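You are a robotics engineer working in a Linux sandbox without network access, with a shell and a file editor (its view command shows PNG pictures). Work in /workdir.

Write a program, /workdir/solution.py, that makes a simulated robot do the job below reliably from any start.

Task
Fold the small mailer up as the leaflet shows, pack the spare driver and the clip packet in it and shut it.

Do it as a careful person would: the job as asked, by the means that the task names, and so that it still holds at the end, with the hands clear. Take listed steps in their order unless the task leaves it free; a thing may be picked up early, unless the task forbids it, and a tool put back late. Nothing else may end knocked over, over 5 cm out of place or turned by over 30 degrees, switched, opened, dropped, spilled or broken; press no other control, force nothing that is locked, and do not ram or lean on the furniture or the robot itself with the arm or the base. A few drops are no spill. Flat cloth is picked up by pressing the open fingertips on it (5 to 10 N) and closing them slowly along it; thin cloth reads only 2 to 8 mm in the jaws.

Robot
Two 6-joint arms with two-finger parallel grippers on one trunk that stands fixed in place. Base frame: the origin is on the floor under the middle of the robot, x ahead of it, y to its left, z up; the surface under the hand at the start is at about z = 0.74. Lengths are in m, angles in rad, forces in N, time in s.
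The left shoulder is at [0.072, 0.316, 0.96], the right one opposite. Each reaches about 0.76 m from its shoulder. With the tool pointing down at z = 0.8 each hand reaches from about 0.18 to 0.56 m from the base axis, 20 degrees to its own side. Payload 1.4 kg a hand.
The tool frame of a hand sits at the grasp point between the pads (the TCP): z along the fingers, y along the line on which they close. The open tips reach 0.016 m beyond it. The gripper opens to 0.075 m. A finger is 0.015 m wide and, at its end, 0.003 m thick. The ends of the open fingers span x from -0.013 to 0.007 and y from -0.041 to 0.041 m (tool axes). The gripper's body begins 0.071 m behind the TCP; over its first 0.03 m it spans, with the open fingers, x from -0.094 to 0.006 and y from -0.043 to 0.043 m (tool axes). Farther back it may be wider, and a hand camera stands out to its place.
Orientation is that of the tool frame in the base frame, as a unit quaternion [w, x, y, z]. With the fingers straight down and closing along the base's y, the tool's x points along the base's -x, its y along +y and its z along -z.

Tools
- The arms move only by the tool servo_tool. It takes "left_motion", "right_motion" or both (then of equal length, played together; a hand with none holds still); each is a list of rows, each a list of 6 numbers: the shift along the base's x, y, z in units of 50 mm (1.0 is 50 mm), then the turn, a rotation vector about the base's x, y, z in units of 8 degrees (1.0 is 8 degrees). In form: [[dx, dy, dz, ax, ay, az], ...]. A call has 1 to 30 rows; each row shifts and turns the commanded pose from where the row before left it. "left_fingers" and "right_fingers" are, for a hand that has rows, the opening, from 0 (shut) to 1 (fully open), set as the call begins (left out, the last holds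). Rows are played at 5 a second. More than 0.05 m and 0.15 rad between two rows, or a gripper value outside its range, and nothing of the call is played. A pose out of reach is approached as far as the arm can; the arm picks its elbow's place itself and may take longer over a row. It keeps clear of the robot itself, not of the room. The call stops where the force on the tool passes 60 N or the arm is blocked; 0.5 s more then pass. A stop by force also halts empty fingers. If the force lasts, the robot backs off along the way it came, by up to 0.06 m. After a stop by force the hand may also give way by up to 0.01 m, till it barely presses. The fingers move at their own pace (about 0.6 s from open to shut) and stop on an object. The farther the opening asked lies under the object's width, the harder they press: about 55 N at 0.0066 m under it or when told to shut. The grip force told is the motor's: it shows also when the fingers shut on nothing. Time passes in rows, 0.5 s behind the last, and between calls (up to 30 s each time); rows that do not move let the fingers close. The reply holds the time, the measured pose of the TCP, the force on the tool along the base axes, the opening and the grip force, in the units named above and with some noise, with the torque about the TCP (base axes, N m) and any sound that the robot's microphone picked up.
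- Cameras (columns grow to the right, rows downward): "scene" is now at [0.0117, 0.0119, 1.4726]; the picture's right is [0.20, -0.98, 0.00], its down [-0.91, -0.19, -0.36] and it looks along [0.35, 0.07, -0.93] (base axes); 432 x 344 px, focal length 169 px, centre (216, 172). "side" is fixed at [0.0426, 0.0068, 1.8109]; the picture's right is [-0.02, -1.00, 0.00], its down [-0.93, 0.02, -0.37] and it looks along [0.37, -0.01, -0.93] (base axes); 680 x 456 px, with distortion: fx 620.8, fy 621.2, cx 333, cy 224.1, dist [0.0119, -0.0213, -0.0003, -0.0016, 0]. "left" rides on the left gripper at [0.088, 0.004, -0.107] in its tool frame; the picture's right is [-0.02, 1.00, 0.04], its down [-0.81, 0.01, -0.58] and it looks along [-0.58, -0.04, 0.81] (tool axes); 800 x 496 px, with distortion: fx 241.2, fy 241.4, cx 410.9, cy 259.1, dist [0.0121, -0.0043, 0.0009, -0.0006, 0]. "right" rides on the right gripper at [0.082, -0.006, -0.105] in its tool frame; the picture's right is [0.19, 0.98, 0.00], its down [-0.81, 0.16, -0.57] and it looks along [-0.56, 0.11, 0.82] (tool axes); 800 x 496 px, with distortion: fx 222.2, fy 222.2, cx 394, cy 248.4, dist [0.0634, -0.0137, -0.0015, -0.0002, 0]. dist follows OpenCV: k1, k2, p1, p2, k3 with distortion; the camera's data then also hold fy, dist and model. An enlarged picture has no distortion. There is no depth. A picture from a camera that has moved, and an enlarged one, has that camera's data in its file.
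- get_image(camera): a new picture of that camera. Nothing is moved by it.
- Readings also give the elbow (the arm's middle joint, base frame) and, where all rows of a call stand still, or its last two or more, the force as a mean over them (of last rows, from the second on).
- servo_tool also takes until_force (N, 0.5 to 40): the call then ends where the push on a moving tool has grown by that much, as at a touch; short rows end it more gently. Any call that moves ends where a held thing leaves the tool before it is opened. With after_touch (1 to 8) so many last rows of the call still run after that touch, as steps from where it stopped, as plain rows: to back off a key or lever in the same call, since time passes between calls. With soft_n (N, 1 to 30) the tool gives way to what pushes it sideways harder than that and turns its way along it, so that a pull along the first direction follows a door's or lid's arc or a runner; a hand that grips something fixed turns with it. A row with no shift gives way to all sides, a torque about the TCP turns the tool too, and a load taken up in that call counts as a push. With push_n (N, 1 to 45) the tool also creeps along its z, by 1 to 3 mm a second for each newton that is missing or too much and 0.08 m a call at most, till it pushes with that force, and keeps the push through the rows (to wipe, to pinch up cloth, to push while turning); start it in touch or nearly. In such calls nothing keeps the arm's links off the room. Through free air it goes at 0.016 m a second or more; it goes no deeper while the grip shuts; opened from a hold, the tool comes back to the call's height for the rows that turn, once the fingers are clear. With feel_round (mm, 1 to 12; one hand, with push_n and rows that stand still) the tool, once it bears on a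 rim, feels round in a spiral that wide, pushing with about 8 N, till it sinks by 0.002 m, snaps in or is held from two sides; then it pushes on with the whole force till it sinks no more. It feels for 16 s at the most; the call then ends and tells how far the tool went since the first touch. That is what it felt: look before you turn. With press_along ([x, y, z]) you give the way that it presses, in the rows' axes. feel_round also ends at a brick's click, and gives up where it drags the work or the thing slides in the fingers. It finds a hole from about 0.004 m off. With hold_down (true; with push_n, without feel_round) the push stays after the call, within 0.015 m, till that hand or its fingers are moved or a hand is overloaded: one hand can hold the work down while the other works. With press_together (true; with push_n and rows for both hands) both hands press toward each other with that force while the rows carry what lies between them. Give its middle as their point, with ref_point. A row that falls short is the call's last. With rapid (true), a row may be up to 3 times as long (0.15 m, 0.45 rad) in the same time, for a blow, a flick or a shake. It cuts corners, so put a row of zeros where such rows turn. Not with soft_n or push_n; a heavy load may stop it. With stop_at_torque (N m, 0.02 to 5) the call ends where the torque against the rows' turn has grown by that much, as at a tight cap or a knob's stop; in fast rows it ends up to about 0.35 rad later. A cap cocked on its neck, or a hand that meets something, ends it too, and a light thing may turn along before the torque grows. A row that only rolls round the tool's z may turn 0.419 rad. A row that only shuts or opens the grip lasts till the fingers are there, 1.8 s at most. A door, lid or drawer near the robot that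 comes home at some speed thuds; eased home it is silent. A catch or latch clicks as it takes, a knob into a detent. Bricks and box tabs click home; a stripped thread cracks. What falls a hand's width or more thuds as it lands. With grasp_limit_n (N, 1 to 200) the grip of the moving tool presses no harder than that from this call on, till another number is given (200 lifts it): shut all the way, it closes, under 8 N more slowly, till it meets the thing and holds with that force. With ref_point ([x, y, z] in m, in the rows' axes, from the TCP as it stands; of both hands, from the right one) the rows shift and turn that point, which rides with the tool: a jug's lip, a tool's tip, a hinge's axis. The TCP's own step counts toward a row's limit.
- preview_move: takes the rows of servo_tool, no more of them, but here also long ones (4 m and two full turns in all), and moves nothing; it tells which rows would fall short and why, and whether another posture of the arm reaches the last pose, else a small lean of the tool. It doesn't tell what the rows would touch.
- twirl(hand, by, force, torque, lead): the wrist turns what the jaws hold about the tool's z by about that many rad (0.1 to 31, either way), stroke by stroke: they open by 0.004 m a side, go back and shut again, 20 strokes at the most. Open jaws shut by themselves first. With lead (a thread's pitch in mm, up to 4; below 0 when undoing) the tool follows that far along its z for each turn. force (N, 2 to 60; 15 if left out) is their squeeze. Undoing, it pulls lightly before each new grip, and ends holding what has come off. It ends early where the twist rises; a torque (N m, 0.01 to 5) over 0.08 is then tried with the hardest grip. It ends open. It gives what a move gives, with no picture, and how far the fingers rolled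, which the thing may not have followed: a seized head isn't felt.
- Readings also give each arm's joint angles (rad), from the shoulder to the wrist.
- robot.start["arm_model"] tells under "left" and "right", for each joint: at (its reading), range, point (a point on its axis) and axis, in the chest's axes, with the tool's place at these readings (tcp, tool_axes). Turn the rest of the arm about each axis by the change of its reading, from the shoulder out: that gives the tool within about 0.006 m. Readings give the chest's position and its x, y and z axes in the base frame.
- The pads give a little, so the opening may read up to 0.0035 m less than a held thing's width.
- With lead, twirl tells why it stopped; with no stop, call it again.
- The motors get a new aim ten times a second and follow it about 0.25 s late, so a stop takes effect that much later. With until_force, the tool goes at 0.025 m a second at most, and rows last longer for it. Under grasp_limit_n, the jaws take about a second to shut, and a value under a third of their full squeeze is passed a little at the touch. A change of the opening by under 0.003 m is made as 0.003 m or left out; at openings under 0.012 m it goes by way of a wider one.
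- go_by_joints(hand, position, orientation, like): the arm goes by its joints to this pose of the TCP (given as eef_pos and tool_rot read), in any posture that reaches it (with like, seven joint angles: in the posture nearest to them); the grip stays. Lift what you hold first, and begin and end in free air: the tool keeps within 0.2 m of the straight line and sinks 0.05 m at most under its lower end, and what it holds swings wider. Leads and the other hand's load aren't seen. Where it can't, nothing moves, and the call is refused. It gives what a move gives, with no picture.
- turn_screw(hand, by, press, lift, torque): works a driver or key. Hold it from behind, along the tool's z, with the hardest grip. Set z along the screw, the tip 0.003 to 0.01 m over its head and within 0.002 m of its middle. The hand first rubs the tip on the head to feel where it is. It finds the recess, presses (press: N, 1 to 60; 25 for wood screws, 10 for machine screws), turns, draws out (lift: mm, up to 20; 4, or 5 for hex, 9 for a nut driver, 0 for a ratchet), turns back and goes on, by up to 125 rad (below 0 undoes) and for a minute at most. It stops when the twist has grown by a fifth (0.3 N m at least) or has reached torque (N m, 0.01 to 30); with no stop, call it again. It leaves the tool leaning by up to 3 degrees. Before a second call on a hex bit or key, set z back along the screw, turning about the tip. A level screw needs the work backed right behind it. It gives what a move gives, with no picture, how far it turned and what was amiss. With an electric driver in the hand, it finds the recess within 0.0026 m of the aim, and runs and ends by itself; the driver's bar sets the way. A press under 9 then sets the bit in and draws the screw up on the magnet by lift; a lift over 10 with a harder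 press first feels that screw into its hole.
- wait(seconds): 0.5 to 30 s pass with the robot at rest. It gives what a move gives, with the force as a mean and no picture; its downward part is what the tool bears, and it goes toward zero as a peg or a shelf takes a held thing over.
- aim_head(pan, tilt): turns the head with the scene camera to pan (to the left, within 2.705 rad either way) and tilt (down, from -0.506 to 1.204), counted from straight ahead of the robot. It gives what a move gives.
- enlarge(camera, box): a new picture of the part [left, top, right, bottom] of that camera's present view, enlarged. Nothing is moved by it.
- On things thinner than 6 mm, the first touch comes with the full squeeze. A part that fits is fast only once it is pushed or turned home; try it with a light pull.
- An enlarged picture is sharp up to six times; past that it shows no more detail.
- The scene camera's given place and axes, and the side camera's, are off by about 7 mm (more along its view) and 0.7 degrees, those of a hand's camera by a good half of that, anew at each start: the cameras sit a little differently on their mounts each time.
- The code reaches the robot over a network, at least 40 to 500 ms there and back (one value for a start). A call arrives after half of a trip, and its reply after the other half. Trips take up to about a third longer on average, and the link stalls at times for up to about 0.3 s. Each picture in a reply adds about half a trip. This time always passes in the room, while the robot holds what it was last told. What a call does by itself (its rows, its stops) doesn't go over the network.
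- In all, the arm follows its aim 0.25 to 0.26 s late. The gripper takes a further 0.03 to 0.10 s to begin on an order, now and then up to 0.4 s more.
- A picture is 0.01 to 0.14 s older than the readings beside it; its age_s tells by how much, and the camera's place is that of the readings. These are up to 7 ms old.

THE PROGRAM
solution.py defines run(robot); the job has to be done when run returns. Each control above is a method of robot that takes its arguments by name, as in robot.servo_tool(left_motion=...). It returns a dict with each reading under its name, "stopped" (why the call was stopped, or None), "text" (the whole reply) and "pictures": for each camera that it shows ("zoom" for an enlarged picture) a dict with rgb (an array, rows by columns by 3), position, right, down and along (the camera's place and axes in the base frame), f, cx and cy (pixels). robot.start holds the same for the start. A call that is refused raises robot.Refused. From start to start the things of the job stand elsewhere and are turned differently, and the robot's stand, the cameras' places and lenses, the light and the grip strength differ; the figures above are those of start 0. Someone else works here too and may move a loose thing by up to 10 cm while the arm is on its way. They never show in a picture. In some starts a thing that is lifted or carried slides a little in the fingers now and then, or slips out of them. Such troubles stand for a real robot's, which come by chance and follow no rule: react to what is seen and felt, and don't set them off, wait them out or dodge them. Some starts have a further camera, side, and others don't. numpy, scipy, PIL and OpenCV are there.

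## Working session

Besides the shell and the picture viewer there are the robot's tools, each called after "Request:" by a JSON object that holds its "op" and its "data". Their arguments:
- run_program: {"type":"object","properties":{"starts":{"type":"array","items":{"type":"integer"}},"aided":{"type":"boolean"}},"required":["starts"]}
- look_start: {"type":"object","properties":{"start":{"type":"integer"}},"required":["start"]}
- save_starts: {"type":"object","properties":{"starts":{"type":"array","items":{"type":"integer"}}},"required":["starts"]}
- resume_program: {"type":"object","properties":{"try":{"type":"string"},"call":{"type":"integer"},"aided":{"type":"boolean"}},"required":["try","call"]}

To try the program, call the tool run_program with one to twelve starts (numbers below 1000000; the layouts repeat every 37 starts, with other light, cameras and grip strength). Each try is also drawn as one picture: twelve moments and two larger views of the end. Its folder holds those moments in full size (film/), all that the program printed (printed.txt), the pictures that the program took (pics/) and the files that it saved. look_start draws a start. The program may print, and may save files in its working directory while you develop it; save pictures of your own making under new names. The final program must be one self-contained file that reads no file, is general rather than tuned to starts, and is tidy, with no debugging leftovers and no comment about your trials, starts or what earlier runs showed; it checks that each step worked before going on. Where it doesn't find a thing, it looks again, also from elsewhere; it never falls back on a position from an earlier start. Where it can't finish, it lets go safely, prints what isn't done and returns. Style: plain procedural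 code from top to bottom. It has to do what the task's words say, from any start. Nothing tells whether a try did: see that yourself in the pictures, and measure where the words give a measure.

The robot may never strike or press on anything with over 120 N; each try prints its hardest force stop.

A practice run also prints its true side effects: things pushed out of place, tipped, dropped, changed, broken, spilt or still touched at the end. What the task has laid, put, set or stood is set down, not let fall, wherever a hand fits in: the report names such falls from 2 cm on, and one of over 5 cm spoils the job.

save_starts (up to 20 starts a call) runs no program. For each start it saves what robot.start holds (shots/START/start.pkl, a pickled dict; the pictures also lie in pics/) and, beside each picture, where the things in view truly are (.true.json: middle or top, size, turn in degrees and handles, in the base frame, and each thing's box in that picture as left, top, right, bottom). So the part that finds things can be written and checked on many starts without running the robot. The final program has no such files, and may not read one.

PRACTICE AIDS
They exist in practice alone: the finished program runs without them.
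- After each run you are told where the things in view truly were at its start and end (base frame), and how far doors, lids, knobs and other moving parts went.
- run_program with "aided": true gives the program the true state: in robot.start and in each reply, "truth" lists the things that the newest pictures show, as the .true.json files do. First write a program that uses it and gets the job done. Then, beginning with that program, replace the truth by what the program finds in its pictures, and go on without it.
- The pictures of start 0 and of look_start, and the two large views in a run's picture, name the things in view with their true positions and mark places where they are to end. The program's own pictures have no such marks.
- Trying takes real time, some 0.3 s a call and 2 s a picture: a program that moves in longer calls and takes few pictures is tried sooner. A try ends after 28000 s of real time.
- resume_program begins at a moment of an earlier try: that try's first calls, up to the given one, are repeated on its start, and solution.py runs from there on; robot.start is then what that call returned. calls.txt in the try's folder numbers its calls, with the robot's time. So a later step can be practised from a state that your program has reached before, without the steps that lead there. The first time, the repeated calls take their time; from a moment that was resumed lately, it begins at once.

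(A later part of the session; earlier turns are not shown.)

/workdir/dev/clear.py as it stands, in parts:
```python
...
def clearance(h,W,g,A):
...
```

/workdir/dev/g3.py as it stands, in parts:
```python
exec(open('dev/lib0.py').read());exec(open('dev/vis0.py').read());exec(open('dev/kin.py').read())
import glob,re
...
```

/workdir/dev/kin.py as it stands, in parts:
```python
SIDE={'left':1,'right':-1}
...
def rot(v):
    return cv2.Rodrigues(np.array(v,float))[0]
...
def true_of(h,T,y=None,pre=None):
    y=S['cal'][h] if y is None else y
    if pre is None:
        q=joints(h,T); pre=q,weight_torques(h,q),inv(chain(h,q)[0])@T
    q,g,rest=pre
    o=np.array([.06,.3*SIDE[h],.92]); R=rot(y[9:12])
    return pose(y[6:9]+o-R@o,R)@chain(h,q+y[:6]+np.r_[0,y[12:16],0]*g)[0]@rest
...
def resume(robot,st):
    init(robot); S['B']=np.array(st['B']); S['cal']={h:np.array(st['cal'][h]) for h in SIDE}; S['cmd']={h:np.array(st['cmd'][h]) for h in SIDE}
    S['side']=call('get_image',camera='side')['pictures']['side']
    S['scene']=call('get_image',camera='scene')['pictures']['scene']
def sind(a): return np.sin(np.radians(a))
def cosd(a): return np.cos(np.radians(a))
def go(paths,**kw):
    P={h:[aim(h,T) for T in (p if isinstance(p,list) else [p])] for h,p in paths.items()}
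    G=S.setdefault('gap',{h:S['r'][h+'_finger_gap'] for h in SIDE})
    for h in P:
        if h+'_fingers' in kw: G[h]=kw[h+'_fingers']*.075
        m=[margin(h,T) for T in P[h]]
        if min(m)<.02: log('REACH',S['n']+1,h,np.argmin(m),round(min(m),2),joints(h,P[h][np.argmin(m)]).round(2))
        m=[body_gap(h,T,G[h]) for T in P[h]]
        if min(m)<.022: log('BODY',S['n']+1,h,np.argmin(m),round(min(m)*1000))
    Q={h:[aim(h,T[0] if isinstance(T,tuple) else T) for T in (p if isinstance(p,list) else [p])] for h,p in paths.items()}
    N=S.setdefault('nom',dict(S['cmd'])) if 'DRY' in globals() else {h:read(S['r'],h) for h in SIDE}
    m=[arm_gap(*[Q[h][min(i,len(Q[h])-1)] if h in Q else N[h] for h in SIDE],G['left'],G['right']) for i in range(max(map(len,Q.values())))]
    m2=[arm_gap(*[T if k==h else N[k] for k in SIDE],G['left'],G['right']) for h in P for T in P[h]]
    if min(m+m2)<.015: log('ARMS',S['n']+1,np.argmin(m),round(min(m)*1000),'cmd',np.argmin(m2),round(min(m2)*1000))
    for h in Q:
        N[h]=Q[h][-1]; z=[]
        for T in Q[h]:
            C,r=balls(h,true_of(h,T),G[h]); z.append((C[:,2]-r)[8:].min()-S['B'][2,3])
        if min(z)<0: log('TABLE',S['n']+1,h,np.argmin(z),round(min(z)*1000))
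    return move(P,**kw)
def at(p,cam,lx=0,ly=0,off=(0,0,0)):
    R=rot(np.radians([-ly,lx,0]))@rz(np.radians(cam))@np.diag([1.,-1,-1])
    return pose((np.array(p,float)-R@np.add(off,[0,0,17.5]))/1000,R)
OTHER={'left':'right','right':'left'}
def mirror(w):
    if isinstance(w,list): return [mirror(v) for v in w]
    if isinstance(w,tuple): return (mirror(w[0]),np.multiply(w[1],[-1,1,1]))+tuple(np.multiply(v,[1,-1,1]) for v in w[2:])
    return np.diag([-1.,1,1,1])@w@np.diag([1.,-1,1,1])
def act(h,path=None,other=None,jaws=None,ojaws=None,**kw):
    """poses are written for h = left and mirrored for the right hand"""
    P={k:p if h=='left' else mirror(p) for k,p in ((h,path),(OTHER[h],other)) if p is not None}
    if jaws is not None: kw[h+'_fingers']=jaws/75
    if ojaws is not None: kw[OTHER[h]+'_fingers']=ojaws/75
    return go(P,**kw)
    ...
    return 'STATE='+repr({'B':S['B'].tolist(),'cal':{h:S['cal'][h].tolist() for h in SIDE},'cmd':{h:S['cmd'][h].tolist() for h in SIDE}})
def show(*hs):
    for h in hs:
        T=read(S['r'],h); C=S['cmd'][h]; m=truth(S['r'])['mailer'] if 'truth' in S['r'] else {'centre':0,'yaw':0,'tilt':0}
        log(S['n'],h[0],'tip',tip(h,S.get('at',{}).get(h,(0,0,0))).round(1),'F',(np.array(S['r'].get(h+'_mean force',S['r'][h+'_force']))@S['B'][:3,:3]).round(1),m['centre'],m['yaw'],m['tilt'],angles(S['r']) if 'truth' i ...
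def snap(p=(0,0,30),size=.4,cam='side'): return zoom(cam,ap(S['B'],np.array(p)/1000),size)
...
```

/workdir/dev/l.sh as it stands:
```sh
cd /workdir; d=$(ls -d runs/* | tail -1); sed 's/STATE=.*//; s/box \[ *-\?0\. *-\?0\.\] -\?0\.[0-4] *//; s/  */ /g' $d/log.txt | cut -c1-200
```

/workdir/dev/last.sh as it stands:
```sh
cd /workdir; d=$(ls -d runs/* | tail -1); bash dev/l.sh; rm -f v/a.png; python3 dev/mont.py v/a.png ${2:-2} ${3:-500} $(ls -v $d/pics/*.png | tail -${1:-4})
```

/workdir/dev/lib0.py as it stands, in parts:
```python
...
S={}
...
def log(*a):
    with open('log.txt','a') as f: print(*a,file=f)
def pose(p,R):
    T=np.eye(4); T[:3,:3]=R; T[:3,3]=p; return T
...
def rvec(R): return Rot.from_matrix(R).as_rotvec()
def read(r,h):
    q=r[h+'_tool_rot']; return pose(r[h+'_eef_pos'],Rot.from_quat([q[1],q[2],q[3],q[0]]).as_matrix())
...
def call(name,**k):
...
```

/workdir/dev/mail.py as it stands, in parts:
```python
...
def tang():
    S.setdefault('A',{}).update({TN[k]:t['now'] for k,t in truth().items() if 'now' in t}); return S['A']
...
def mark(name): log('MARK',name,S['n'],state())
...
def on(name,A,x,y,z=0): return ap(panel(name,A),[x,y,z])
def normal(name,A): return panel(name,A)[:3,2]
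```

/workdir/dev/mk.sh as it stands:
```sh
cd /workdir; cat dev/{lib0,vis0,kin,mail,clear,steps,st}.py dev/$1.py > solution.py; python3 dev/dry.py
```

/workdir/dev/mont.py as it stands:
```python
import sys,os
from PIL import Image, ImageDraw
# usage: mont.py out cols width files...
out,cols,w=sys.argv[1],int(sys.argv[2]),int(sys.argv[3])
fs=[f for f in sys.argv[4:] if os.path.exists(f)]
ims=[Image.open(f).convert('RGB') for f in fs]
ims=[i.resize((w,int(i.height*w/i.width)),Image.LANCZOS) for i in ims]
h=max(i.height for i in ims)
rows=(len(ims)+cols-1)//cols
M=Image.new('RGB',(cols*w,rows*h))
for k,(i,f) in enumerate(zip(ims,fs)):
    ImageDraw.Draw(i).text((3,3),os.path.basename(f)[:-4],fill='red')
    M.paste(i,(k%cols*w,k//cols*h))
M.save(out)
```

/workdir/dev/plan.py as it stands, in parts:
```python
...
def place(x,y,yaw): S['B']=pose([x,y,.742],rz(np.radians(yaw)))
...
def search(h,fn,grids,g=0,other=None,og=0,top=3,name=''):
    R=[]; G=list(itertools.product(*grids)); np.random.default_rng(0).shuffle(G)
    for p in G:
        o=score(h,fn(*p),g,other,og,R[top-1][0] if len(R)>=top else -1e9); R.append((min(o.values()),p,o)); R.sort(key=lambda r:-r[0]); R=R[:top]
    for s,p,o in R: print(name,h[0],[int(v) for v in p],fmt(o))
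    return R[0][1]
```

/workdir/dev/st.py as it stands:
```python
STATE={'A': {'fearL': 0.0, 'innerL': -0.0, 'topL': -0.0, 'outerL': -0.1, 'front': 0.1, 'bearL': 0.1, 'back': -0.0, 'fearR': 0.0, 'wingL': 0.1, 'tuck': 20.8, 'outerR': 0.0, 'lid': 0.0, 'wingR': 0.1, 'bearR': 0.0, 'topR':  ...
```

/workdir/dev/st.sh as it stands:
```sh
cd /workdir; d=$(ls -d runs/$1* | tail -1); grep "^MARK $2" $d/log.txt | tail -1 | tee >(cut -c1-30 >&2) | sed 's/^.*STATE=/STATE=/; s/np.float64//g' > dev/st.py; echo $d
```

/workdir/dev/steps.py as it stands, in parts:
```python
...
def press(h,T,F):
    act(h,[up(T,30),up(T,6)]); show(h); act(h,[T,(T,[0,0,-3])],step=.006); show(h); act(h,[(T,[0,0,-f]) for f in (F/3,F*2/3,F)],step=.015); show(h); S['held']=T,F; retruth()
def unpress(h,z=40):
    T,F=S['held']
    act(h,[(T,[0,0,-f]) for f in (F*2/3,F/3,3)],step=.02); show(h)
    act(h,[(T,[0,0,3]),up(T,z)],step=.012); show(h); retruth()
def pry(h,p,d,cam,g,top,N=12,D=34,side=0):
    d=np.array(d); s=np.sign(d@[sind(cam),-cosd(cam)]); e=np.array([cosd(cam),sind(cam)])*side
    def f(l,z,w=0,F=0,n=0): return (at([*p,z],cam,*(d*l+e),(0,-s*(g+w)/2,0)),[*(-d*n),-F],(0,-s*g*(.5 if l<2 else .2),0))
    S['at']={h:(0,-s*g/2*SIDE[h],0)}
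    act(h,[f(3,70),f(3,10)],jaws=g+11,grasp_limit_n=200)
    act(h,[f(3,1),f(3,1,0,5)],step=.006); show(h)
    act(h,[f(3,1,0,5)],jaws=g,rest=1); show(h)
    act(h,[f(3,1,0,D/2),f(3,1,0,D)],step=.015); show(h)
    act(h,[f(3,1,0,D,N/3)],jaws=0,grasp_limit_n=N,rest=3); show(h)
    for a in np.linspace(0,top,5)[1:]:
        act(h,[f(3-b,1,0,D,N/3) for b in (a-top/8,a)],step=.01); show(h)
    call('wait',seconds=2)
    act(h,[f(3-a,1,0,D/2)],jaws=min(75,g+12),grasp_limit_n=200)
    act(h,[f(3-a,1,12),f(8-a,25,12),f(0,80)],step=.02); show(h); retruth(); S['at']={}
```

```bash
cd /workdir; ls runs/036_start14 runs/036_start14/pics; bash dev/l.sh; cat dev/vis0.py; cat dev/ecal.py; cat dev/dry.py
```

```text
runs/036_start14:
calls.txt
film
film.png
log.txt
pics
printed.txt
solution.py

runs/036_start14/pics:
092_scene.json
092_scene.png
124_zoom.json
124_zoom.png
129_zoom.json
129_zoom.png
72 r [63.3 9.6 15.2] F[-1. 0.1 0.3] g0.0 tuck=20.8
73 r [60.6 9.2 3.2] F[-0.2 0.1 3.7] g0.0 
74 r [61.9 9.4 4.9] F[ 0.7 -0.9 19.8] g0.0 
75 l [ 18.5 272.5 10.8] F[0.1 0.1 0.2] g74.5 
76 l [ 16.3 179.6 6.1] F[ 0.7 1.2 -2.2] g74.5 back=4.0 lid=2.8
77 l [ 16.6 175.1 32.5] F[ 2.4 0.6 -4.2] g74.5 back=10.9 lid=7.1
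78 l [ 15.5 164.5 58.7] F[ 0.2 1.7 -1.7] g74.8 back=22.3 lid=9.4
79 l [ 14.4 146.9 84.3] F[-1.7 2.6 -1.5] g74.8 back=36.3
80 l [ 14.4 120.1 107. ] F[-2. 2.9 0.4] g74.8 back=52.2
81 l [ 14.2 87.6 122.4] F[-4.2 2.8 -2.3] g74.8 back=68.2
83 l [ 17.1 244.5 120.6] F[-0.1 -1.2 -1. ] g74.5 back=32.3 lid=0.9
MARK back1 83 
84 r [60.4 8.6 3.3] F[-4. -1.3 3.2] g0.0 
85 r [60.2 12.5 24.7] F[ 1.2 0.2 -0.7] g0.0 
86 r [ 61.9 -96.4 13.5] F[ 2.3 -0.4 -1.7] g0.0 
87 r [ 61.3 -97.6 4.2] F[-1.7 0.8 2.7] g0.0 
88 r [ 64.2 -97.7 5. ] F[ 1.5 0.1 22.9] g0.0 
89 l [ 37. 150.1 40.7] F[ 2.1 0.4 -1.1] g0.0 
90 l [ 38.3 135.8 64.8] F[-1.5 -0. -0.3] g0.0 1 front=0.9 back=37.8
91 l [ 38.6 100. 75.2] F[-0.2 1.6 -0.1] g0.0 box [ 0. -1.] 0.2 4 front=3.4 back=50.7
92 l [40.4 69.2 71. ] F[ 1.6 2.6 -0.5] g0.0 box [ 0. -3.] 0.7 8 front=7.8 back=63.0
93 l [40.2 43.3 66.3] F[-3.5 3.4 2.6] g0.0 box [-0. -2.] 0.5 5 front=5.0 back=91.1 lid=0.9
94 l [40.1 25. 54.6] F[-4.4 4.2 3.4] g0.0 box [-0. -1.] 0.1 1 front=1.4 back=114.3
95 l [40.7 9. 41.5] F[-3.7 3.8 3. ] g0.0 front=-0.0 bearL=-0.9 back=135.3 bearR=-0.9
96 l [40.8 9. 41.9] F[-1.3 3. 2.6] g0.0 
98 l [ 39.9 107.1 69.8] F[ 3.3 -1.4 -2.3] g0.0 back=77.2
99 r [ 61.7 -96.7 4.8] F[ 2.7 -1.3 0.8] g0.0 
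100 r [ 60.8 -96.2 62.7] F[-2.1 0.2 -0.2] g0.0 
MARK back 101 
import numpy as np, cv2
from scipy.optimize import least_squares
from scipy.ndimage import map_coordinates
HALF=[(0,-98.3),(5.5,-99.8),(9.6,-103.9),(11.1,-109.4),(84.8,-109.4),(85,-107.2),(106.8,-105.8),(132.1,-91.2),(132.1,-58.8),(128,-54.8),(84.8,-54.8),(84.8,-51.5),(88.2,-51.5),(94,-52.9),(146.3,-52.9),(146.3,-48.7),(208.7,-45.6),(208.7,-10.2),(211.9,-7.8),(211.9,7.8),(208.7,10.2),(208.7,45.6),(146.3,48.7),(146.3,52.9),(94,52.9),(88.2,51.5),(84.8,51.5),(84.8,54.8),(128,54.8),(132.1,58.8),(132.1,91.2),(106.8,105.8),(85,107.2),(84.8,109.4),(77,109.4),(77,112.3),(85.5,113.6),(92.6,116.7),(101.4,122.8),(110,131.5),(120,144.6),(125.9,154.4),(125.9,184.7),(77,202.6),(77,209),(72.4,209),(72.4,238.5),(71,246.5),(66.2,254),(58.7,259.1),(50.7,260.7)]
OUT=np.array(HALF+[(-x,y) for x,y in HALF[:0:-1]])/1000
def outline_samples(step=0.004):
    P=[];N=[]
    loops=[OUT]+[np.array([(c-2.35,-10.9),(c-2.35,10.9),(c+2.35,10.9),(c+2.35,-10.9)])/1000 for c in (-81.6,81.6)]
    for O in loops:
        for a,b in zip(O,np.roll(O,-1,0)):
            l=np.linalg.norm(b-a)
            if l<0.005 or abs(a[0]+b[0])>0.42: continue
            n=max(1,int(l/step)); t=(np.arange(n)+.5)/n
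            P+=list(a+np.outer(t,b-a)); N+=[((b-a)[1]/l,-(b-a)[0]/l)]*n
    P=np.array(P);N=np.array(N)
    return np.c_[P,np.full(len(P),.0015)],np.c_[N,np.zeros(len(P))]
OP,ON=outline_samples()
def camT(c):
    R=np.c_[c['right'],c['down'],c['along']]; u,_,vt=np.linalg.svd(R)
    return pose(c['position'],u@vt)
def pix(c,Q):
    z=np.maximum(Q[:,2],1e-3); x=Q[:,0]/z; y=Q[:,1]/z
    if c.get('dist') is not None:
        k1,k2,p1,p2,k3=c['dist']; r=np.minimum(x*x+y*y,4.5); g=1+r*(k1+r*(k2+r*k3))
        x,y=x*g+2*p1*x*y+p2*(r+2*x*x),y*g+p1*(r+2*y*y)+2*p2*x*y
    return np.c_[c['cx']-.5+c['f']*x,c['cy']-.5+c.get('fy',c['f'])*y]
def ap(T,P): return np.asarray(P)@T[:3,:3].T+T[:3,3]
def tw(x): return pose(x[:3],rot(x[3:6]))
inv=np.linalg.inv
def samp(im,uv): return map_coordinates(im,[uv[...,1],uv[...,0]],order=1,mode='nearest')
def flat_edges(c,M,reach):
    if 'feat' not in c:
        a=c['rgb'].astype(np.float32); c['feat']=cv2.GaussianBlur(a[...,0]-a[...,2],(0,0),0.8); c['lum']=cv2.GaussianBlur(a.mean(2),(0,0),1)
        lvl=np.median(c['lum'][c['feat']>np.percentile(c['feat'],97)*.7])
        dark=cv2.morphologyEx((c['lum']<.6*lvl).astype(np.uint8),cv2.MORPH_OPEN,np.ones((7,7),np.uint8))
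        c['occ']=cv2.dilate(dark,np.ones((9,9),np.uint8)).astype(np.float32)
    Q=ap(M,OP); uv=pix(c,Q); t=pix(c,ap(M,OP+1e-4*np.cross([0,0,1],ON)))-uv
    n=np.c_[t[:,1],-t[:,0]]; n/=np.linalg.norm(n,axis=1)[:,None]+1e-12
    o=np.sum(n*(pix(c,ap(M,OP+1e-3*ON))-uv),1); n*=np.sign(o)[:,None]
    H,W=c['feat'].shape
    narrow=(np.abs(OP[:,0])<.131)&(np.abs(OP[:,1])<.056)
    ok=(Q[:,2]>.02)&(uv[:,0]>4)&(uv[:,0]<W-5)&(uv[:,1]>4)&(uv[:,1]<H-5)&(np.hypot(Q[:,0],Q[:,1])<1.9*Q[:,2])&(~narrow|((np.abs(o)>1.5)&(reach<6)))
    s=np.arange(-reach,reach+.01,.5); G=uv[:,None]+s[None,:,None]*n[:,None]
    g=samp(c['feat'],G-n[:,None])-samp(c['feat'],G+n[:,None])
    k=np.clip(g.argmax(1),1,len(s)-2); i=np.arange(len(k))
    a,b,d=g[i,k-1],g[i,k],g[i,k+1]
    off=s[k]+.5*np.clip(.5*(a-d)/np.minimum(a-2*b+d,-1e-6),-1,1)
    e=uv+off[:,None]*n
    ok&=(b>12)&(samp(c['occ'],e)<.1)
    return OP[ok],e[ok],n[ok]
def fit_flat(c,M,reaches=(30,20,12,6,3,2.5)):
    for reach in reaches:
        P,e,n=flat_edges(c,M,reach)
        f=lambda x: np.sum((pix(c,ap(tw(x)@M,P))-e)*n,1)
        r=least_squares(lambda x:np.r_[f(x),x[:3]/.01*(reach/3),x[3:]/.1],np.zeros(6),loss='cauchy',f_scale=max(.4,reach/6),x_scale=.01)
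        M=tw(r.x)@M
    res=np.sum((pix(c,ap(M,P))-e)*n,1)
    return M,(P,e,n),np.median(np.abs(res))
def fk(m,q):
    T=np.eye(4)
    for a,p,d in zip(m['axis'],m['point'],np.array(q)-m['at']):
        a=np.array(a,float)
        if not a.any(): continue
        R=rot(a/np.linalg.norm(a)*d); T=T@pose(p-R@np.array(p),R)
    u,_,vt=np.linalg.svd(np.array(m['tool_axes']).T)
    return pose([0,0,.96],np.eye(3))@T@pose(m['tcp'],u@vt)
def drag(goal):
    Z=pose([0,0,S['tz']],np.eye(3))
    for k in range(6):
        B=truebox(); D=inv(goal)@B; a=-np.arctan2(D[1,0],D[0,0]); c=ap(B,[0,.05,0]); d=ap(goal,[0,.05,0])-c
        log('drag',d,np.degrees(a))
        if np.linalg.norm(d)<.008 and abs(a)<.05: break
        a=np.clip(a,-1,1); S['B']=Z
        def spot(h,t,z): return hand(1000*np.r_[(c+t*d+rz(a*(t-.5))@[0,.085*SIDE[h],0])[:2],0]+[0,0,z],-40*SIDE[h],18,0)
        def way(h,t):
            v=spot(h,t+.01,0)[:3,3]-spot(h,t,0)[:3,3]; return v/np.linalg.norm(v)
        go({h:[spot(h,0,50),spot(h,0,10)] for h in SIDE},left_fingers=0,right_fingers=0)
        go({h:[spot(h,0,0),(spot(h,0,0),[0,0,-5])] for h in SIDE},step=.01); z={h:tip(h)[2] for h in SIDE}
        e={h:where(h)[:3,3]-(Z@spot(h,0,z[h]))[:3,3] for h in SIDE}
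        put=lambda h,t:pose(e[h],np.eye(3))@spot(h,t,z[h])
        go({h:[(put(h,t),way(h,t)*3+[0,0,-5]) for t in np.linspace(0,1,7)] for h in SIDE},step=.012,rest=1)
        log([(where(h)[:3,3]-(Z@put(h,1))[:3,3])*1000 for h in SIDE],S['r']['left_force'],S['r']['right_force'])
        go({h:[(inv(Z)@where(h),[0,0,-5]),inv(Z)@where(h),pose([0,0,.05],np.eye(3))@inv(Z)@where(h)] for h in SIDE},step=.015)
def run(robot):
    init(robot); S['cal']={h:CAL0.copy() for h in SIDE}
    home={h:pose([.32,.35*s,.95],tool(0,0)) for h,s in SIDE.items()}
    move(home)
    call('aim_head',pan=0,tilt=1.0); S['scene']=call('get_image',camera='scene')['pictures']['scene']
    k=np.sign(truebox()[0,0]); drag(pose([.42,-.07*k,S['tz']],rz(np.pi/2*(1-k))))
    move(home,left_fingers=1,right_fingers=1); S['gap']={h:.075 for h in SIDE}
    B=S['B']=truebox(); V=inv(B)@pose([.42,-.02*k,S['tz']],rz(-np.pi/2))
    obs=[]
    for h,s in SIDE.items():
        for p,az,lean,roll in [([-60,-30,90],60,10,0),([-70,-10,50],60,0,70),([-40,20,60],55,45,80),([-50,20,60],10,35,0),([-50,30,60],95,35,0),([-40,40,60],35,50,-80),([-70,-10,50],60,0,-70)]:
            go({h:V@hand([s*p[0],p[1],p[2]],90+s*(az-90),lean,s*roll)},rest=1)
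            if 'DRY' not in globals(): obs.append(observe_flat(h))
        move({h:home[h]})
    if 'DRY' in globals(): return
    calibrate(obs); S['G']=S['B']@inv(B)
    call('get_image',camera='scene')
    call('wait',seconds=.5)
    mark('cal')
    save()
import sys,os,pickle,glob,numpy as np
os.chdir('/tmp')
g={}; exec(open('/workdir/solution.py').read(),g)
st=pickle.load(open('/workdir/shots/16/start.pkl','rb'))
from scipy.spatial.transform import Rotation as Rot
class Fake:
    Refused=Exception
    def __init__(s): s.start=dict(st); s.start.update(s.tr()); s.gap={'left':0,'right':0}
    def tr(s):
        B=np.linalg.inv(g['STATE']['G'])@g['STATE']['B'] if 'G' in g['STATE'] else g['pose']([.42,0,.745],g['rz'](-np.pi/2))
        return {'truth':[{'name':'small mailer','centre':B[:3,3].tolist(),'yaw':np.degrees(np.arctan2(B[1,0],B[0,0])),'tilt':0}]}
    def __getattr__(s,n):
        def f(**k):
            r=dict(st); r.update(s.tr()); r['text']='clock'; r['stopped']=None; r['pictures']=dict(st['pictures'],zoom=st['pictures']['scene'])
            for h in ('left','right'):
                if h+'_fingers' in k: s.gap[h]=k[h+'_fingers']*.075
                T=g['S']['cmd'][h]; r[h+'_eef_pos']=T[:3,3]; r[h+'_tool_rot']=np.roll(Rot.from_matrix(T[:3,:3]).as_quat(),1); r[h+'_mean force']=[0,0,0]; r[h+'_finger_gap']=s.gap[h]
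            return r
        return f
g['log']=lambda *a: print(*a) if str(a[0]) in('REACH','BODY','ARMS','TABLE','HIT') else None
g['DRY']=True
g['run'](Fake()); print('calls',g['S']['n'])
```

```bash
cd /workdir; python3 dev/mont.py v/a.png 2 600 $(ls -v runs/036_start14/pics/*.png | tail -2)
```

```text
(no output)
```

View /workdir/v/a.png

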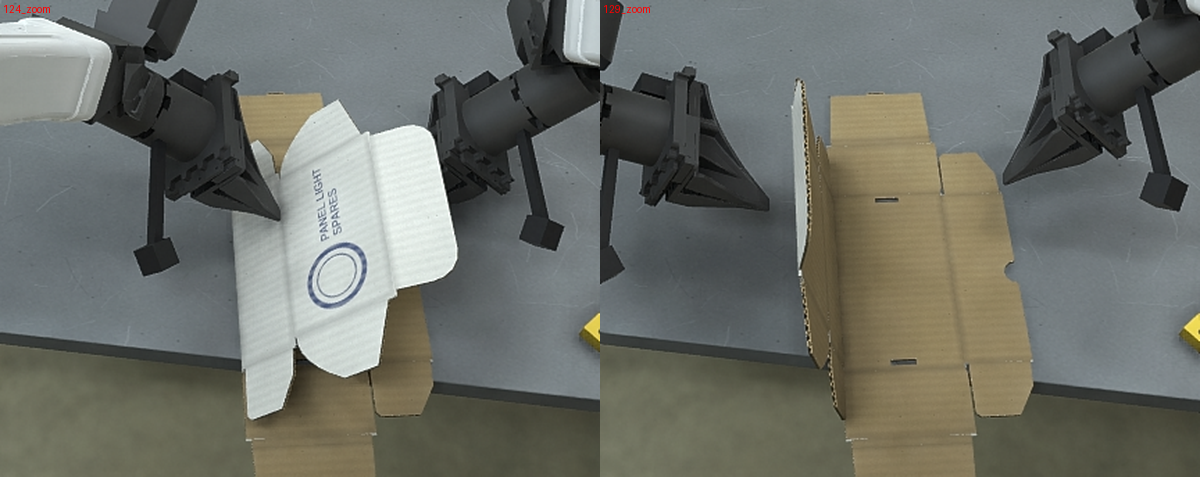

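```bash
cd /workdir/dev; cat > p1.py <<'E'
from plan import *
place(.42,-.07,0)
def pr(x,cam,side,top):
    g=62.4; d=np.array([0,-1]); s=np.sign(d@[sind(cam),-cosd(cam)]); e=np.array([1,0])*side
    return [((at([x,-47,1.5],cam,*(d*(3-a)+e),(0,-s*g/2,0)),[0,4,-34],(0,-s*g*.5,0)),{'back':77,'tuck':20}) for a in (0,top)]
for top in (30,36,42):
    search('right',lambda x,c,s:pr(x,c,s,top),[(-60,-40,-25,25,40),(0,180),(-15,-10,-5,0,5)],62,name=f'pry{top}')
E
python3 p1.py
```

```text
pry30 r [40, 180, -15] b:tuck=35 f:table=39 J=63 b:table=79
pry30 r [25, 180, -15] b:tuck=35 f:table=39 J=66 b:table=79
pry30 r [40, 180, -10] b:tuck=34 f:table=41 J=48 b:table=79
pry36 r [40, 180, -5] b:tuck=15 J=16 f:table=43 b:table=79
pry36 r [40, 180, -15] b:tuck=14 f:table=38 J=49 b:table=79
pry36 r [25, 180, -15] b:tuck=13 f:table=38 J=53 b:table=79
pry42 r [-25, 180, 5] J=-2 f:table=41 b:table=72 plate=127
pry42 r [40, 180, -15] b:tuck=-7 J=33 f:table=34 b:table=79
pry42 r [40, 180, -10] b:tuck=-7 J=16 f:table=37 b:table=79
```

```bash
cd /workdir; python3 - <<'E'
s=open('dev/kin.py').read()
a=s.index('def act(h'); b=s.index('TIPF=')
s=s[:a]+'''def who(h): return OTHER[h] if S.get('flip') else h
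def act(h,path=None,other=None,jaws=None,ojaws=None,**kw):
    h=who(h)
    P={k:mirror(p) if S.get('flip') else p for k,p in ((h,path),(OTHER[h],other)) if p is not None}
    if jaws is not None: kw[h+'_fingers']=jaws/75
    if ojaws is not None: kw[OTHER[h]+'_fingers']=ojaws/75
    return go(P,**kw)
L,R='left','right'
'''+s[b:]
open('dev/kin.py','w').write(s)
s=open('dev/mail.py').read()
s=s.replace("def show(*hs):\n    old=","def show(*hs):\n    hs=[who(h) for h in hs]; old=")
open('dev/mail.py','w').write(s)
s=open('dev/steps.py').read()
s=s.replace("S['at']={h:(0,-s*g/2*SIDE[h],0)}","S['at']={who(h):(0,-s*g/2*(-1 if S.get('flip') else 1),0)}")
open('dev/steps.py','w').write(s)
E
grep -n "R=\|,R," dev/kin.py | head -3
cat > dev/f8.py <<'E'
def run(robot):
    resume(robot,STATE)
    act(L,[at([20,200,120],180,0,40),at([-100,200,200],180,0,10)])
    pry(R,(40,-47),(0,-1),180,62.4,34,side=10); mark('fpry')
    act(L,[at([-170,120,200],180,0,0),at([-170,0,120],180,0,-10),at([-70,15,60],180,-5,-10)],at([30,-190,70],180,0,-50),ojaws=0)
    press(L,at([-70,15,2],180,-5,-10),20)
    def f(a,k=1):
        B={'front':a}; return at(on('front',B,30,-51.5-46,-2.5),180,np.interp(a,[60,120],[0,15]),np.interp(a,[15,45,120,145],[-54,-62,-62,-50]),(0,2,0)),normal('front',B)*k*4
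    a0=tang()['front']
    act(R,[at([30,-130,3],180,0,-54),at([30,-105,1],180,0,-54)],step=.015); show(R)
    for a in (25,45,65,90,115,140):
        act(R,[f(a-10,a/120),f(a,a/120)],step=.012); show(R)
    call('wait',seconds=6); show(R); snap((0,0,60),.5)
    act(R,[f(a,0) for a in (130,110,90,70,55)]+[at([30,-150,80],180,0,-50)],step=.02); show(R)
    unpress(L,60); snap((0,0,60),.5)
    mark('front')
E
bash dev/st.sh 036 "back "; bash dev/mk.sh f8
```

```text
9:    p0=np.array([.06,.3*SIDE[h],.96]); R=rz(q[0]); n=R[:,1]
11:    R=R@ry(q[1]+q[2]+q[3]); a4=R[:,0]; p4=p3+.074*R[:,2]
12:    R=R@rx(q[4])@rz(q[5])
runs/036_start14
REACH 116 left 1 -0.01 [-1.04  0.98  0.79  1.54 -0.08 -1.06]
ARMS 116 1 144 cmd 2 -1
calls 132MARK back 101 STATE={'A': {'fe
```

```bash
cd /workdir; python3 - <<'E'
s=open('dev/kin.py').read()
s=s.replace("""    for h in Q:
        N[h]=Q[h][-1]; z=[]
""","""    for h in Q:
        if 'DRY' in globals():
            hit={}
            for i,(U,V) in enumerate(zip([N[h]]+Q[h],Q[h])):
                for t in (.25,.5,.75,1):
                    W=true_of(h,pose(U[:3,3]*(1-t)+t*V[:3,3],rot(t*rvec(V[:3,:3]@U[:3,:3].T))@U[:3,:3]))
                    for (d,k),n,lim in zip(clearance(h,W,G[h]*1000,S.get('A',{})),'fb',(0,8)):
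                        if d<lim and d<hit.get(n+':'+k,(99,))[0]: hit[n+':'+k]=round(d),i
            if hit: log('HIT',S['n']+1,h,hit)
        N[h]=Q[h][-1]; z=[]
""")
open('dev/kin.py','w').write(s)
open('dev/mail.py','a').write("""def dry(**A):
    if 'DRY' in globals(): S['A'].update(A)
""")
E
cat > dev/f8.py <<'E'
def run(robot):
    resume(robot,STATE)
    act(L,[at([20,200,120],180,0,40),at([-100,200,200],180,0,10)])
    pry(R,(40,-47),(0,-1),180,62.4,34,side=10); mark('fpry'); dry(front=12)
    act(L,[at([-190,160,160],180,0,0),at([-190,0,120],180,0,-10),at([-70,15,60],180,-5,-10)],at([30,-190,70],180,0,-50),ojaws=0)
    press(L,at([-70,15,2],180,-5,-10),20)
    def f(a,k=1):
        B={'front':a}; return at(on('front',B,30,-51.5-46,-2.5),180,np.interp(a,[60,120],[0,15]),np.interp(a,[15,45,120,145],[-54,-62,-62,-50]),(0,2,0)),normal('front',B)*k*4
    a0=tang()['front']
    act(R,[at([30,-130,3],180,0,-54),at([30,-105,1],180,0,-54)],step=.015); show(R)
    for a in (25,45,65,90,115,140):
        dry(front=a); act(R,[f(a-10,a/120),f(a,a/120)],step=.012); show(R)
    call('wait',seconds=6); show(R); snap((0,0,60),.5)
    act(R,[f(a,0) for a in (130,110,90,70,55)]+[at([30,-150,80],180,0,-50)],step=.02); show(R); dry(front=78)
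    unpress(L,60); snap((0,0,60),.5)
    mark('front')
E
bash dev/mk.sh f8; cd dev; cat > p1.py <<'E'
from plan import *
place(.42,-.07,0)
def f(a,x=30,lx=15,ly=-55):
    B={'front':a}; return at(on('front',B,x,-51.5-46,-2.5),180,lx,ly,(0,2,0)),normal('front',B)*4
AA=[{'back':77,'tuck':20,'front':a} for a in (140,120)]
search('left',lambda x,y,c,lx,ly:[((at([x,y,1.5],c,lx,ly,(0,0,0)),[0,0,-20]),A) for A in AA],[(-30,-70,-100),(0,15,30),(90,120,150,180,210,240),(0,-15,-30),(10,0,-10,-20)],0,other=f(140),name='hold',top=6)
E
python3 p1.py
```

```text
ARMS 116 1 143 cmd 2 -1
HIT 121 right {'f:front': (-1, 1)}
calls 132
hold l [-100, 15, 180, 0, -10] f:front=18 b:front=23 b:wingL=27 arm=29
hold l [-100, 30, 180, -15, -20] plate=15 b:fearL=17 b:wingL=30 J=39
hold l [-70, 30, 180, -15, -20] b:front=14 f:front=29 b:wingL=30 J=34
hold l [-100, 30, 90, -30, 0] f:fearL=14 plate=16 b:wingL=23 arm=89
hold l [-70, 15, 180, -15, -10] f:front=14 b:front=23 b:wingL=27 plate=36
hold l [-100, 30, 120, -15, 0] f:fearL=13 b:wingL=16 plate=44 arm=79
```

```bash
cd /workdir; python3 - <<'E'
s=open('dev/f8.py').read()
s=s.replace("act(L,[at([-190,160,160],180,0,0),at([-190,0,120],180,0,-10),at([-70,15,60],180,-5,-10)],at([30,-190,70],180,0,-50),ojaws=0)","act(R,at([30,-190,70],180,0,-50),jaws=0); act(L,[at([-190,160,160],180,0,0),at([-190,0,120],180,0,-10),at([-70,18,60],180,-12,-11)])")
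s=s.replace("at([-70,15,2],180,-5,-10)","at([-70,18,2],180,-12,-11)")
open('dev/f8.py','w').write(s)
E
bash dev/mk.sh f8
```

```text
HIT 122 right {'f:front': (-1, 1)}
calls 133
```

Request:
{"op": "resume_program", "data": {"try": "036_start14", "call": 101, "aided": true}}

```text
start 14: the program ran to its end; ended at 236 s after 32 calls; force stops 0; side effects: none; picture: runs/037_start14/film.png
truly, at the start (base frame, m): small mailer middle [0.47, -0.174, 0.742], turned 15.0 degrees; spare driver middle [0.607, 0.267, 0.75], turned -141.0 degrees; small mailer inside top [0.469, -0.17, 0.743], turned 15.0 degrees; clip packet middle [0.373, -0.358, 0.748], turned -50.0 degrees; small mailer left outer wall middle [0.357, -0.204, 0.742], turned to -0.0 degrees (shut 90.0, open 0.0); small mailer left wall top middle [0.325, -0.212, 0.742], turned to -0.0 degrees (shut 90.0, open 0.0); small mailer left front ear middle [0.387, -0.278, 0.742], turned to -0.0 degrees (shut 90.0, open 0.0); small mailer left inner wall middle [0.295, -0.22, 0.742], turned to -0.0 degrees (shut 90.0, open 0.0); small mailer left back ear middle [0.346, -0.125, 0.742], turned to 0.0 degrees (shut 90.0, open 0.0); small mailer front wall middle [0.491, -0.252, 0.742], turned to 0.0 degrees (shut 90.0, open 0.0); small mailer back wall middle [0.45, -0.096, 0.742], turned to -0.0 degrees (shut 90.0, open 0.0); small mailer left lid wing middle [0.335, -0.044, 0.742], turned to 0.0 degrees (shut 90.0, open 0.0); small mailer lid middle [0.43, -0.02, 0.742], turned to -0.0 degrees (shut 90.0, open 0.0); small mailer right front ear middle [0.594, -0.223, 0.742], turned to -0.0 degrees (shut 90.0, open 0.0); small mailer right outer wall middle [0.584, -0.144,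 0.742], turned to -0.0 degrees (shut 90.0, open 0.0); small mailer right back ear middle [0.554, -0.07, 0.742], turned to 0.0 degrees (shut 90.0, open 0.0)
truly, at the end (base frame, m): small mailer middle [0.416, -0.038, 0.742], turned 29.0 degrees; spare driver middle [0.607, 0.267, 0.75], turned -141.0 degrees; small mailer inside top [0.415, -0.034, 0.743], turned 29.0 degrees; clip packet middle [0.373, -0.358, 0.748], turned -50.0 degrees; small mailer left back ear middle [0.293, -0.037, 0.768], turned to -1.2 degrees (shut 90.0, open 0.0); small mailer left lid wing middle [0.291, -0.013, 0.846], turned to 0.1 degrees (shut 90.0, open 0.0); small mailer left outer wall middle [0.313, -0.094, 0.742], turned to 0.0 degrees (shut 90.0, open 0.0); small mailer back wall middle [0.388, 0.015, 0.77], turned to 73.1 degrees (shut 90.0, open 0.0); small mailer left wall top middle [0.285, -0.11, 0.742], turned to -0.0 degrees (shut 90.0, open 0.0); small mailer lid middle [0.377, 0.034, 0.845], turned to 0.8 degrees (shut 90.0, open 0.0); small mailer left front ear middle [0.36, -0.158, 0.749], turned to 0.0 degrees (shut 90.0, open 0.0); small mailer left inner wall middle [0.257, -0.125, 0.742], turned to -0.0 degrees (shut 90.0, open 0.0); small mailer front wall middle [0.455, -0.107, 0.75], turned to 15.8 degrees (shut 90.0, open 0.0); small mailer tuck flap middle [0.371, 0.044, 0.919], turned to 20.8 degrees (shut 90.0, open 0.0); small mailer right lid wing middle [0.463, 0.081, 0.846], turned to 0.1 degrees (shut 90.0, open 0.0); small mailer right back ear middle [0.482, 0.066, 0.768], turned to -1.3 degrees (shut 90.0, open 0.0)
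truly, parts that move: small mailer left outer wall turns from 90 (shut) to 0 (open) degrees: -0 at the start, -0.2 to -0 on the way, 0 at the end; small mailer left wall top turns from 90 (shut) to 0 (open) degrees: -0 at the start, -0 to -0 on the way, -0 at the end; small mailer left front ear turns from 90 (shut) to 0 (open) degrees: -0 at the start, -0 to -0 on the way, 0 at the end; small mailer left inner wall turns from 90 (shut) to 0 (open) degrees: -0 at the start, -0 to -0 on the way, -0 at the end; small mailer left back ear turns from 90 (shut) to 0 (open) degrees: 0 at the start, -1.2 to 0.1 on the way, -1.2 at the end; small mailer front wall turns from 90 (shut) to 0 (open) degrees: 0 at the start, 0 to 34.6 on the way, 15.8 at the end; small mailer back wall turns from 90 (shut) to 0 (open) degrees: -0 at the start, -0 to 135.3 on the way, 73.1 at the end; small mailer left lid wing turns from 90 (shut) to 0 (open) degrees: 0 at the start, 0 to 0.1 on the way, 0.1 at the end
```

```bash
cd /workdir; bash dev/last.sh 2 2 600
```

```text
105 r [ 40.1 -48.1 3. ] F[-0.5 0.2 5.4] g73.5 bearL=-1.2 back=77.1 tuck=20.8 lid=0.9 bearR=-1.3
106 r [ 39.9 -47.3 2.9] F[ 0.4 -0.5 4.4] g63.2 box [-1. -2.] 0.6 
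107 r [ 39.4 -46.9 0.6] F[ 2.5 1.5 32.9] g63.0 box [-1. -2.] 0.6 
108 r [ 38.5 -45.1 0.4] F[ 0.5 -3.9 32.2] g62.8 box [-1. -2.] 0.6 
109 r [ 38.4 -45.3 0.7] F[-0.7 -6.7 31.1] g62.4 box [-1. -2.] 0.5 front=6.8
110 r [ 37.9 -45.3 0.5] F[-0.4 -7.6 34.1] g61.9 box [-1. -2.] 0.6 front=15.8
111 r [ 37.7 -45.5 0.8] F[ 0.2 -7.2 33. ] g61.5 box [-1. -2.] 0.6 front=25.1
112 r [ 39.1 -45.3 1.8] F[-1.5 -6. 33.6] g60.7 box [-1. -2.] 0.5 front=34.6
115 r [ 39.8 -45.7 81.4] F[ 4. 1.8 -0.3] g74.8 box [-1. -2.] 0.6 front=14.1
moved [-0.6 -1.8] 0.6
MARK fpry 115 
REACH 117 left 1 0.02 [-1.09 0.94 0.86 1.51 -0.08 -1.12]
118 l [-69.8 17.4 12. ] F[-2.6 2. 1.5] g0.0 
119 l [-70.9 16.7 3.5] F[ 3.6 -5.4 3. ] g0.0 
120 l [-71.7 14.1 4.8] F[-2.2 3. 20.6] g0.0 
121 r [ 29.5 -107.6 1.8] F[ 1.1 -1.5 -0.8] g0.0 
122 r [ 28.1 -98.6 15.7] F[-0.8 0.1 0. ] g0.0 1 front=20.8
123 r [ 30.5 -90.9 32.4] F[ 0.7 -2.7 -1.1] g0.0 box [-1. 5.] 2.9 7 front=23.9
124 r [ 34.8 -78.9 41.7] F[ 1.5 -2.2 -0.4] g0.0 box [-2. 11.] 7.2 11 front=24.8
125 r [ 38.8 -58.3 49.8] F[-2.5 -1.2 0.8] g0.0 box [-3. 21.] 13.9 13 front=30.1
126 r [ 40.3 -41.5 40.5] F[ 2. -3.1 1.1] g0.0 box [-3. 27.] 17.4 12 
127 r [ 54.1 -28. 25.4] F[ 2. -4.6 3. ] g0.0 box [-5. 39.] 25.2 9 front=24.2 back=73.9
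128 r [ 46.6 -22.2 25.4] F[ 3.4 -3.1 1.3] g0.0 box [-8. 42.] 26.9 12 
130 r [ 27.5 -147.4 79. ] F[-1.8 1.1 -0.4] g0.0 box [-8. 38.] 24.7 10 front=16.0 back=72.9
131 l [-73.8 19.5 3.2] F[ 1.2 -4.7 2.4] g0.0 box [-4. 38.] 24.7 outerR=0.7
132 l [-70.9 19.9 58.8] F[ 0.2 -1.3 -1.2] g0.0 box [-4. 38.] 24.7 
moved [-4.3 38.2] 24.7
MARK front 133 
```

```bash
cd /workdir/dev; cat > p1.py <<'E'
from plan import *
place(.42,-.07,0)
def f(a,x=30,lx=15,ly=-55):
    B={'front':a}; return at(on('front',B,x,-51.5-46,-2.5),180,lx,ly,(0,2,0)),normal('front',B)*4
AA=[{'back':77,'tuck':20,'front':a} for a in (138,120)]
for xs in (-40,-20,0,30):
  search('left',lambda x,y,c,lx,ly:[((at([x,y,1.5],c,lx,ly,(0,0,0)),[0,0,-28]),A) for A in AA],[(xs,),(3,8,),(90,120,150,180,210,240),(0,-15,-30,-45),(10,0,-10,-20)],0,other=f(138,25),name='hold',top=3)
E
python3 p1.py
```

```text
hold l [-40, 8, 180, -15, 0] b:lid=15 f:front=19 arm=29 plate=44
hold l [-40, 8, 180, 0, 0] arm=10 b:lid=15 f:front=24 J=41
hold l [-40, 8, 210, -30, -10] b:lid=7 f:front=8 plate=10 arm=56
hold l [-20, 8, 180, -15, 0] arm=14 b:lid=15 f:front=19 f:table=52
hold l [-20, 8, 180, -30, 0] f:front=11 b:lid=14 plate=14 arm=36
hold l [-20, 8, 210, -30, -10] b:lid=7 f:front=8 plate=26 arm=39
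hold l [0, 8, 180, -30, 0] f:front=11 b:lid=14 arm=22 plate=30
hold l [0, 8, 210, -30, -10] b:lid=7 f:front=8 arm=26 plate=42
hold l [0, 3, 180, -30, 0] f:front=7 b:lid=18 arm=19 plate=31
hold l [30, 8, 210, -30, -10] arm=6 b:lid=7 f:front=8 plate=67
hold l [30, 8, 180, -30, 0] arm=6 f:front=11 b:lid=14 plate=56
hold l [30, 8, 180, -45, 0] b:fearL=5 f:front=6 b:front=9 arm=13
```

```bash
cd /workdir; bash dev/st.sh 037 fpry; cat > dev/f8.py <<'E'
def run(robot):
    resume(robot,STATE)
    act(R,at([20,-190,70],180,0,-50),jaws=0); act(L,[at([-190,160,140],180,-10,0),at([-170,0,100],180,-22,0),at([-10,6,50],180,-22,0)])
    press(L,at([-10,6,2],180,-22,0),28)
    def f(a,k=1):
        B={'front':a}; return at(on('front',B,22,-51.5-46,-2.5),180,np.interp(a,[60,120],[0,15]),np.interp(a,[15,45,120,145],[-54,-62,-62,-50]),(0,2,0)),normal('front',B)*k*4
    a0=tang()['front']
    act(R,[at([22,-130,3],180,0,-54),at([22,-105,1],180,0,-54)],step=.015); show(R)
    for a in (25,45,65,90,115,140):
        dry(front=a); act(R,[f(a-10,a/120),f(a,a/120)],step=.012); show(R)
    call('wait',seconds=6); show(R); snap((0,0,60),.5)
    act(R,[f(a,0) for a in (130,110,90,70,55)]+[at([30,-150,80],180,0,-50)],step=.02); show(R); dry(front=78)
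    unpress(L,60); snap((0,0,60),.5)
    mark('front')
E
bash dev/mk.sh f8
```

```text
runs/037_start14
HIT 123 right {'f:front': (-1, 1)}
ARMS 128 1 5 cmd 1 4
ARMS 131 0 13 cmd 0 13
calls 134MARK fpry 115 STATE={'A': {'fe
```

Request:
{"op": "resume_program", "data": {"try": "037_start14", "call": 115, "aided": true}}

```text
start 14: the program ran to its end; ended at 239 s after 19 calls; force stops 0; side effects: none; picture: runs/038_start14/film.png
truly, at the start (base frame, m): small mailer middle [0.47, -0.174, 0.742], turned 15.0 degrees; spare driver middle [0.607, 0.267, 0.75], turned -141.0 degrees; small mailer inside top [0.469, -0.17, 0.743], turned 15.0 degrees; clip packet middle [0.373, -0.358, 0.748], turned -50.0 degrees; small mailer left outer wall middle [0.357, -0.204, 0.742], turned to -0.0 degrees (shut 90.0, open 0.0); small mailer left wall top middle [0.325, -0.212, 0.742], turned to -0.0 degrees (shut 90.0, open 0.0); small mailer left front ear middle [0.387, -0.278, 0.742], turned to -0.0 degrees (shut 90.0, open 0.0); small mailer left inner wall middle [0.295, -0.22, 0.742], turned to -0.0 degrees (shut 90.0, open 0.0); small mailer left back ear middle [0.346, -0.125, 0.742], turned to 0.0 degrees (shut 90.0, open 0.0); small mailer front wall middle [0.491, -0.252, 0.742], turned to 0.0 degrees (shut 90.0, open 0.0); small mailer back wall middle [0.45, -0.096, 0.742], turned to -0.0 degrees (shut 90.0, open 0.0); small mailer left lid wing middle [0.335, -0.044, 0.742], turned to 0.0 degrees (shut 90.0, open 0.0); small mailer lid middle [0.43, -0.02, 0.742], turned to -0.0 degrees (shut 90.0, open 0.0); small mailer right front ear middle [0.594, -0.223, 0.742], turned to -0.0 degrees (shut 90.0, open 0.0); small mailer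 right outer wall middle [0.584, -0.144, 0.742], turned to -0.0 degrees (shut 90.0, open 0.0); small mailer right back ear middle [0.554, -0.07, 0.742], turned to 0.0 degrees (shut 90.0, open 0.0)
truly, at the end (base frame, m): small mailer middle [0.423, -0.076, 0.742], turned 3.0 degrees; spare driver middle [0.607, 0.267, 0.75], turned -141.0 degrees; small mailer inside top [0.423, -0.072, 0.743], turned 3.0 degrees; clip packet middle [0.373, -0.358, 0.748], turned -50.0 degrees; small mailer back wall middle [0.42, -0.017, 0.77], turned to 76.5 degrees (shut 90.0, open 0.0); small mailer lid middle [0.419, 0.0, 0.847], turned to 0.8 degrees (shut 90.0, open 0.0); small mailer front wall middle [0.426, -0.132, 0.77], turned to 78.9 degrees (shut 90.0, open 0.0); small mailer left lid wing middle [0.321, -0.005, 0.847], turned to 0.1 degrees (shut 90.0, open 0.0); small mailer left back ear middle [0.312, -0.023, 0.769], turned to -1.2 degrees (shut 90.0, open 0.0); small mailer left front ear middle [0.319, -0.139, 0.769], turned to -1.1 degrees (shut 90.0, open 0.0); small mailer left outer wall middle [0.306, -0.082, 0.742], turned to -0.0 degrees (shut 90.0, open 0.0); small mailer tuck flap middle [0.418, 0.008, 0.921], turned to 20.8 degrees (shut 90.0, open 0.0); small mailer right lid wing middle [0.517, 0.006, 0.847], turned to 0.1 degrees (shut 90.0, open 0.0); small mailer right back ear middle [0.527, -0.011, 0.769], turned to -1.3 degrees (shut 90.0, open 0.0); small mailer right front ear middle [0.533, -0.127, 0.769], turned to -1.1 degrees (shut 90.0, open 0.0); small mailer left wall top middle [0.273, -0.084, 0.742], turned to -0.0 degrees (shut 90.0, open 0.0)
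truly, parts that move: small mailer left outer wall turns from 90 (shut) to 0 (open) degrees: -0 at the start, -0.2 to -0 on the way, -0 at the end; small mailer left wall top turns from 90 (shut) to 0 (open) degrees: -0 at the start, -0 to -0 on the way, -0 at the end; small mailer left front ear turns from 90 (shut) to 0 (open) degrees: -0 at the start, -1.1 to -0 on the way, -1.1 at the end; small mailer left inner wall turns from 90 (shut) to 0 (open) degrees: -0 at the start, -0 to -0 on the way, -0 at the end; small mailer left back ear turns from 90 (shut) to 0 (open) degrees: 0 at the start, -1.2 to 0 on the way, -1.2 at the end; small mailer front wall turns from 90 (shut) to 0 (open) degrees: 0 at the start, 0 to 134.8 on the way, 78.9 at the end; small mailer back wall turns from 90 (shut) to 0 (open) degrees: -0 at the start, -0 to 77.1 on the way, 76.5 at the end; small mailer left lid wing turns from 90 (shut) to 0 (open) degrees: 0 at the start, 0 to 0.1 on the way, 0.1 at the end
```

```bash
cd /workdir; bash dev/last.sh 2 2 600
```

```text
119 l [-10.3 7.6 11.6] F[-3.5 5.5 1.2] g0.0 front=14.1 bearL=-1.2 back=76.5 tuck=20.8 lid=0.9 bearR=-1.3
120 l [-10.2 8.6 3.8] F[ 1.6 -1.7 3.3] g0.0 
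121 l [-13.5 7.3 2.7] F[ 1.7 -0.7 28. ] g0.0 
122 r [ 21.3 -107.6 1.4] F[ 1.9 -2.1 0.5] g0.0 
123 r [ 20.9 -98.6 15. ] F[ 0.4 -0.7 -1.4] g0.0 front=22.2
124 r [ 21.2 -92.6 26.1] F[ 0.9 -3.6 -2.7] g0.0 front=33.9
125 r [ 21. -86.2 32.6] F[-2.7 -3.2 0.4] g0.0 front=43.7
126 r [ 20.8 -60.2 47.4] F[-6.1 -2.5 2. ] g0.0 front=79.2
127 r [ 23.9 -38.7 42.1] F[-2.1 -3.2 1. ] g0.0 front=107.2
ARMS 128 1 10 cmd 1 6
128 r [ 24.5 -22.5 32. ] F[ 5.8 -4.7 1.1] g0.0 fearL=-0.8 front=134.8 fearR=-0.8
129 r [ 24.2 -22.6 31.7] F[ 1.5 -3.7 3.2] g0.0 
131 r [ 28.8 -148.1 79.8] F[ 2.3 -0.7 -0.7] g0.0 front=78.9
132 l [-11.5 9.1 4.3] F[ 3.3 -2.2 3. ] g0.0 
133 l [-9.7 7.6 60.7] F[-2.7 3.4 -0.7] g0.0 
MARK front 134 
```

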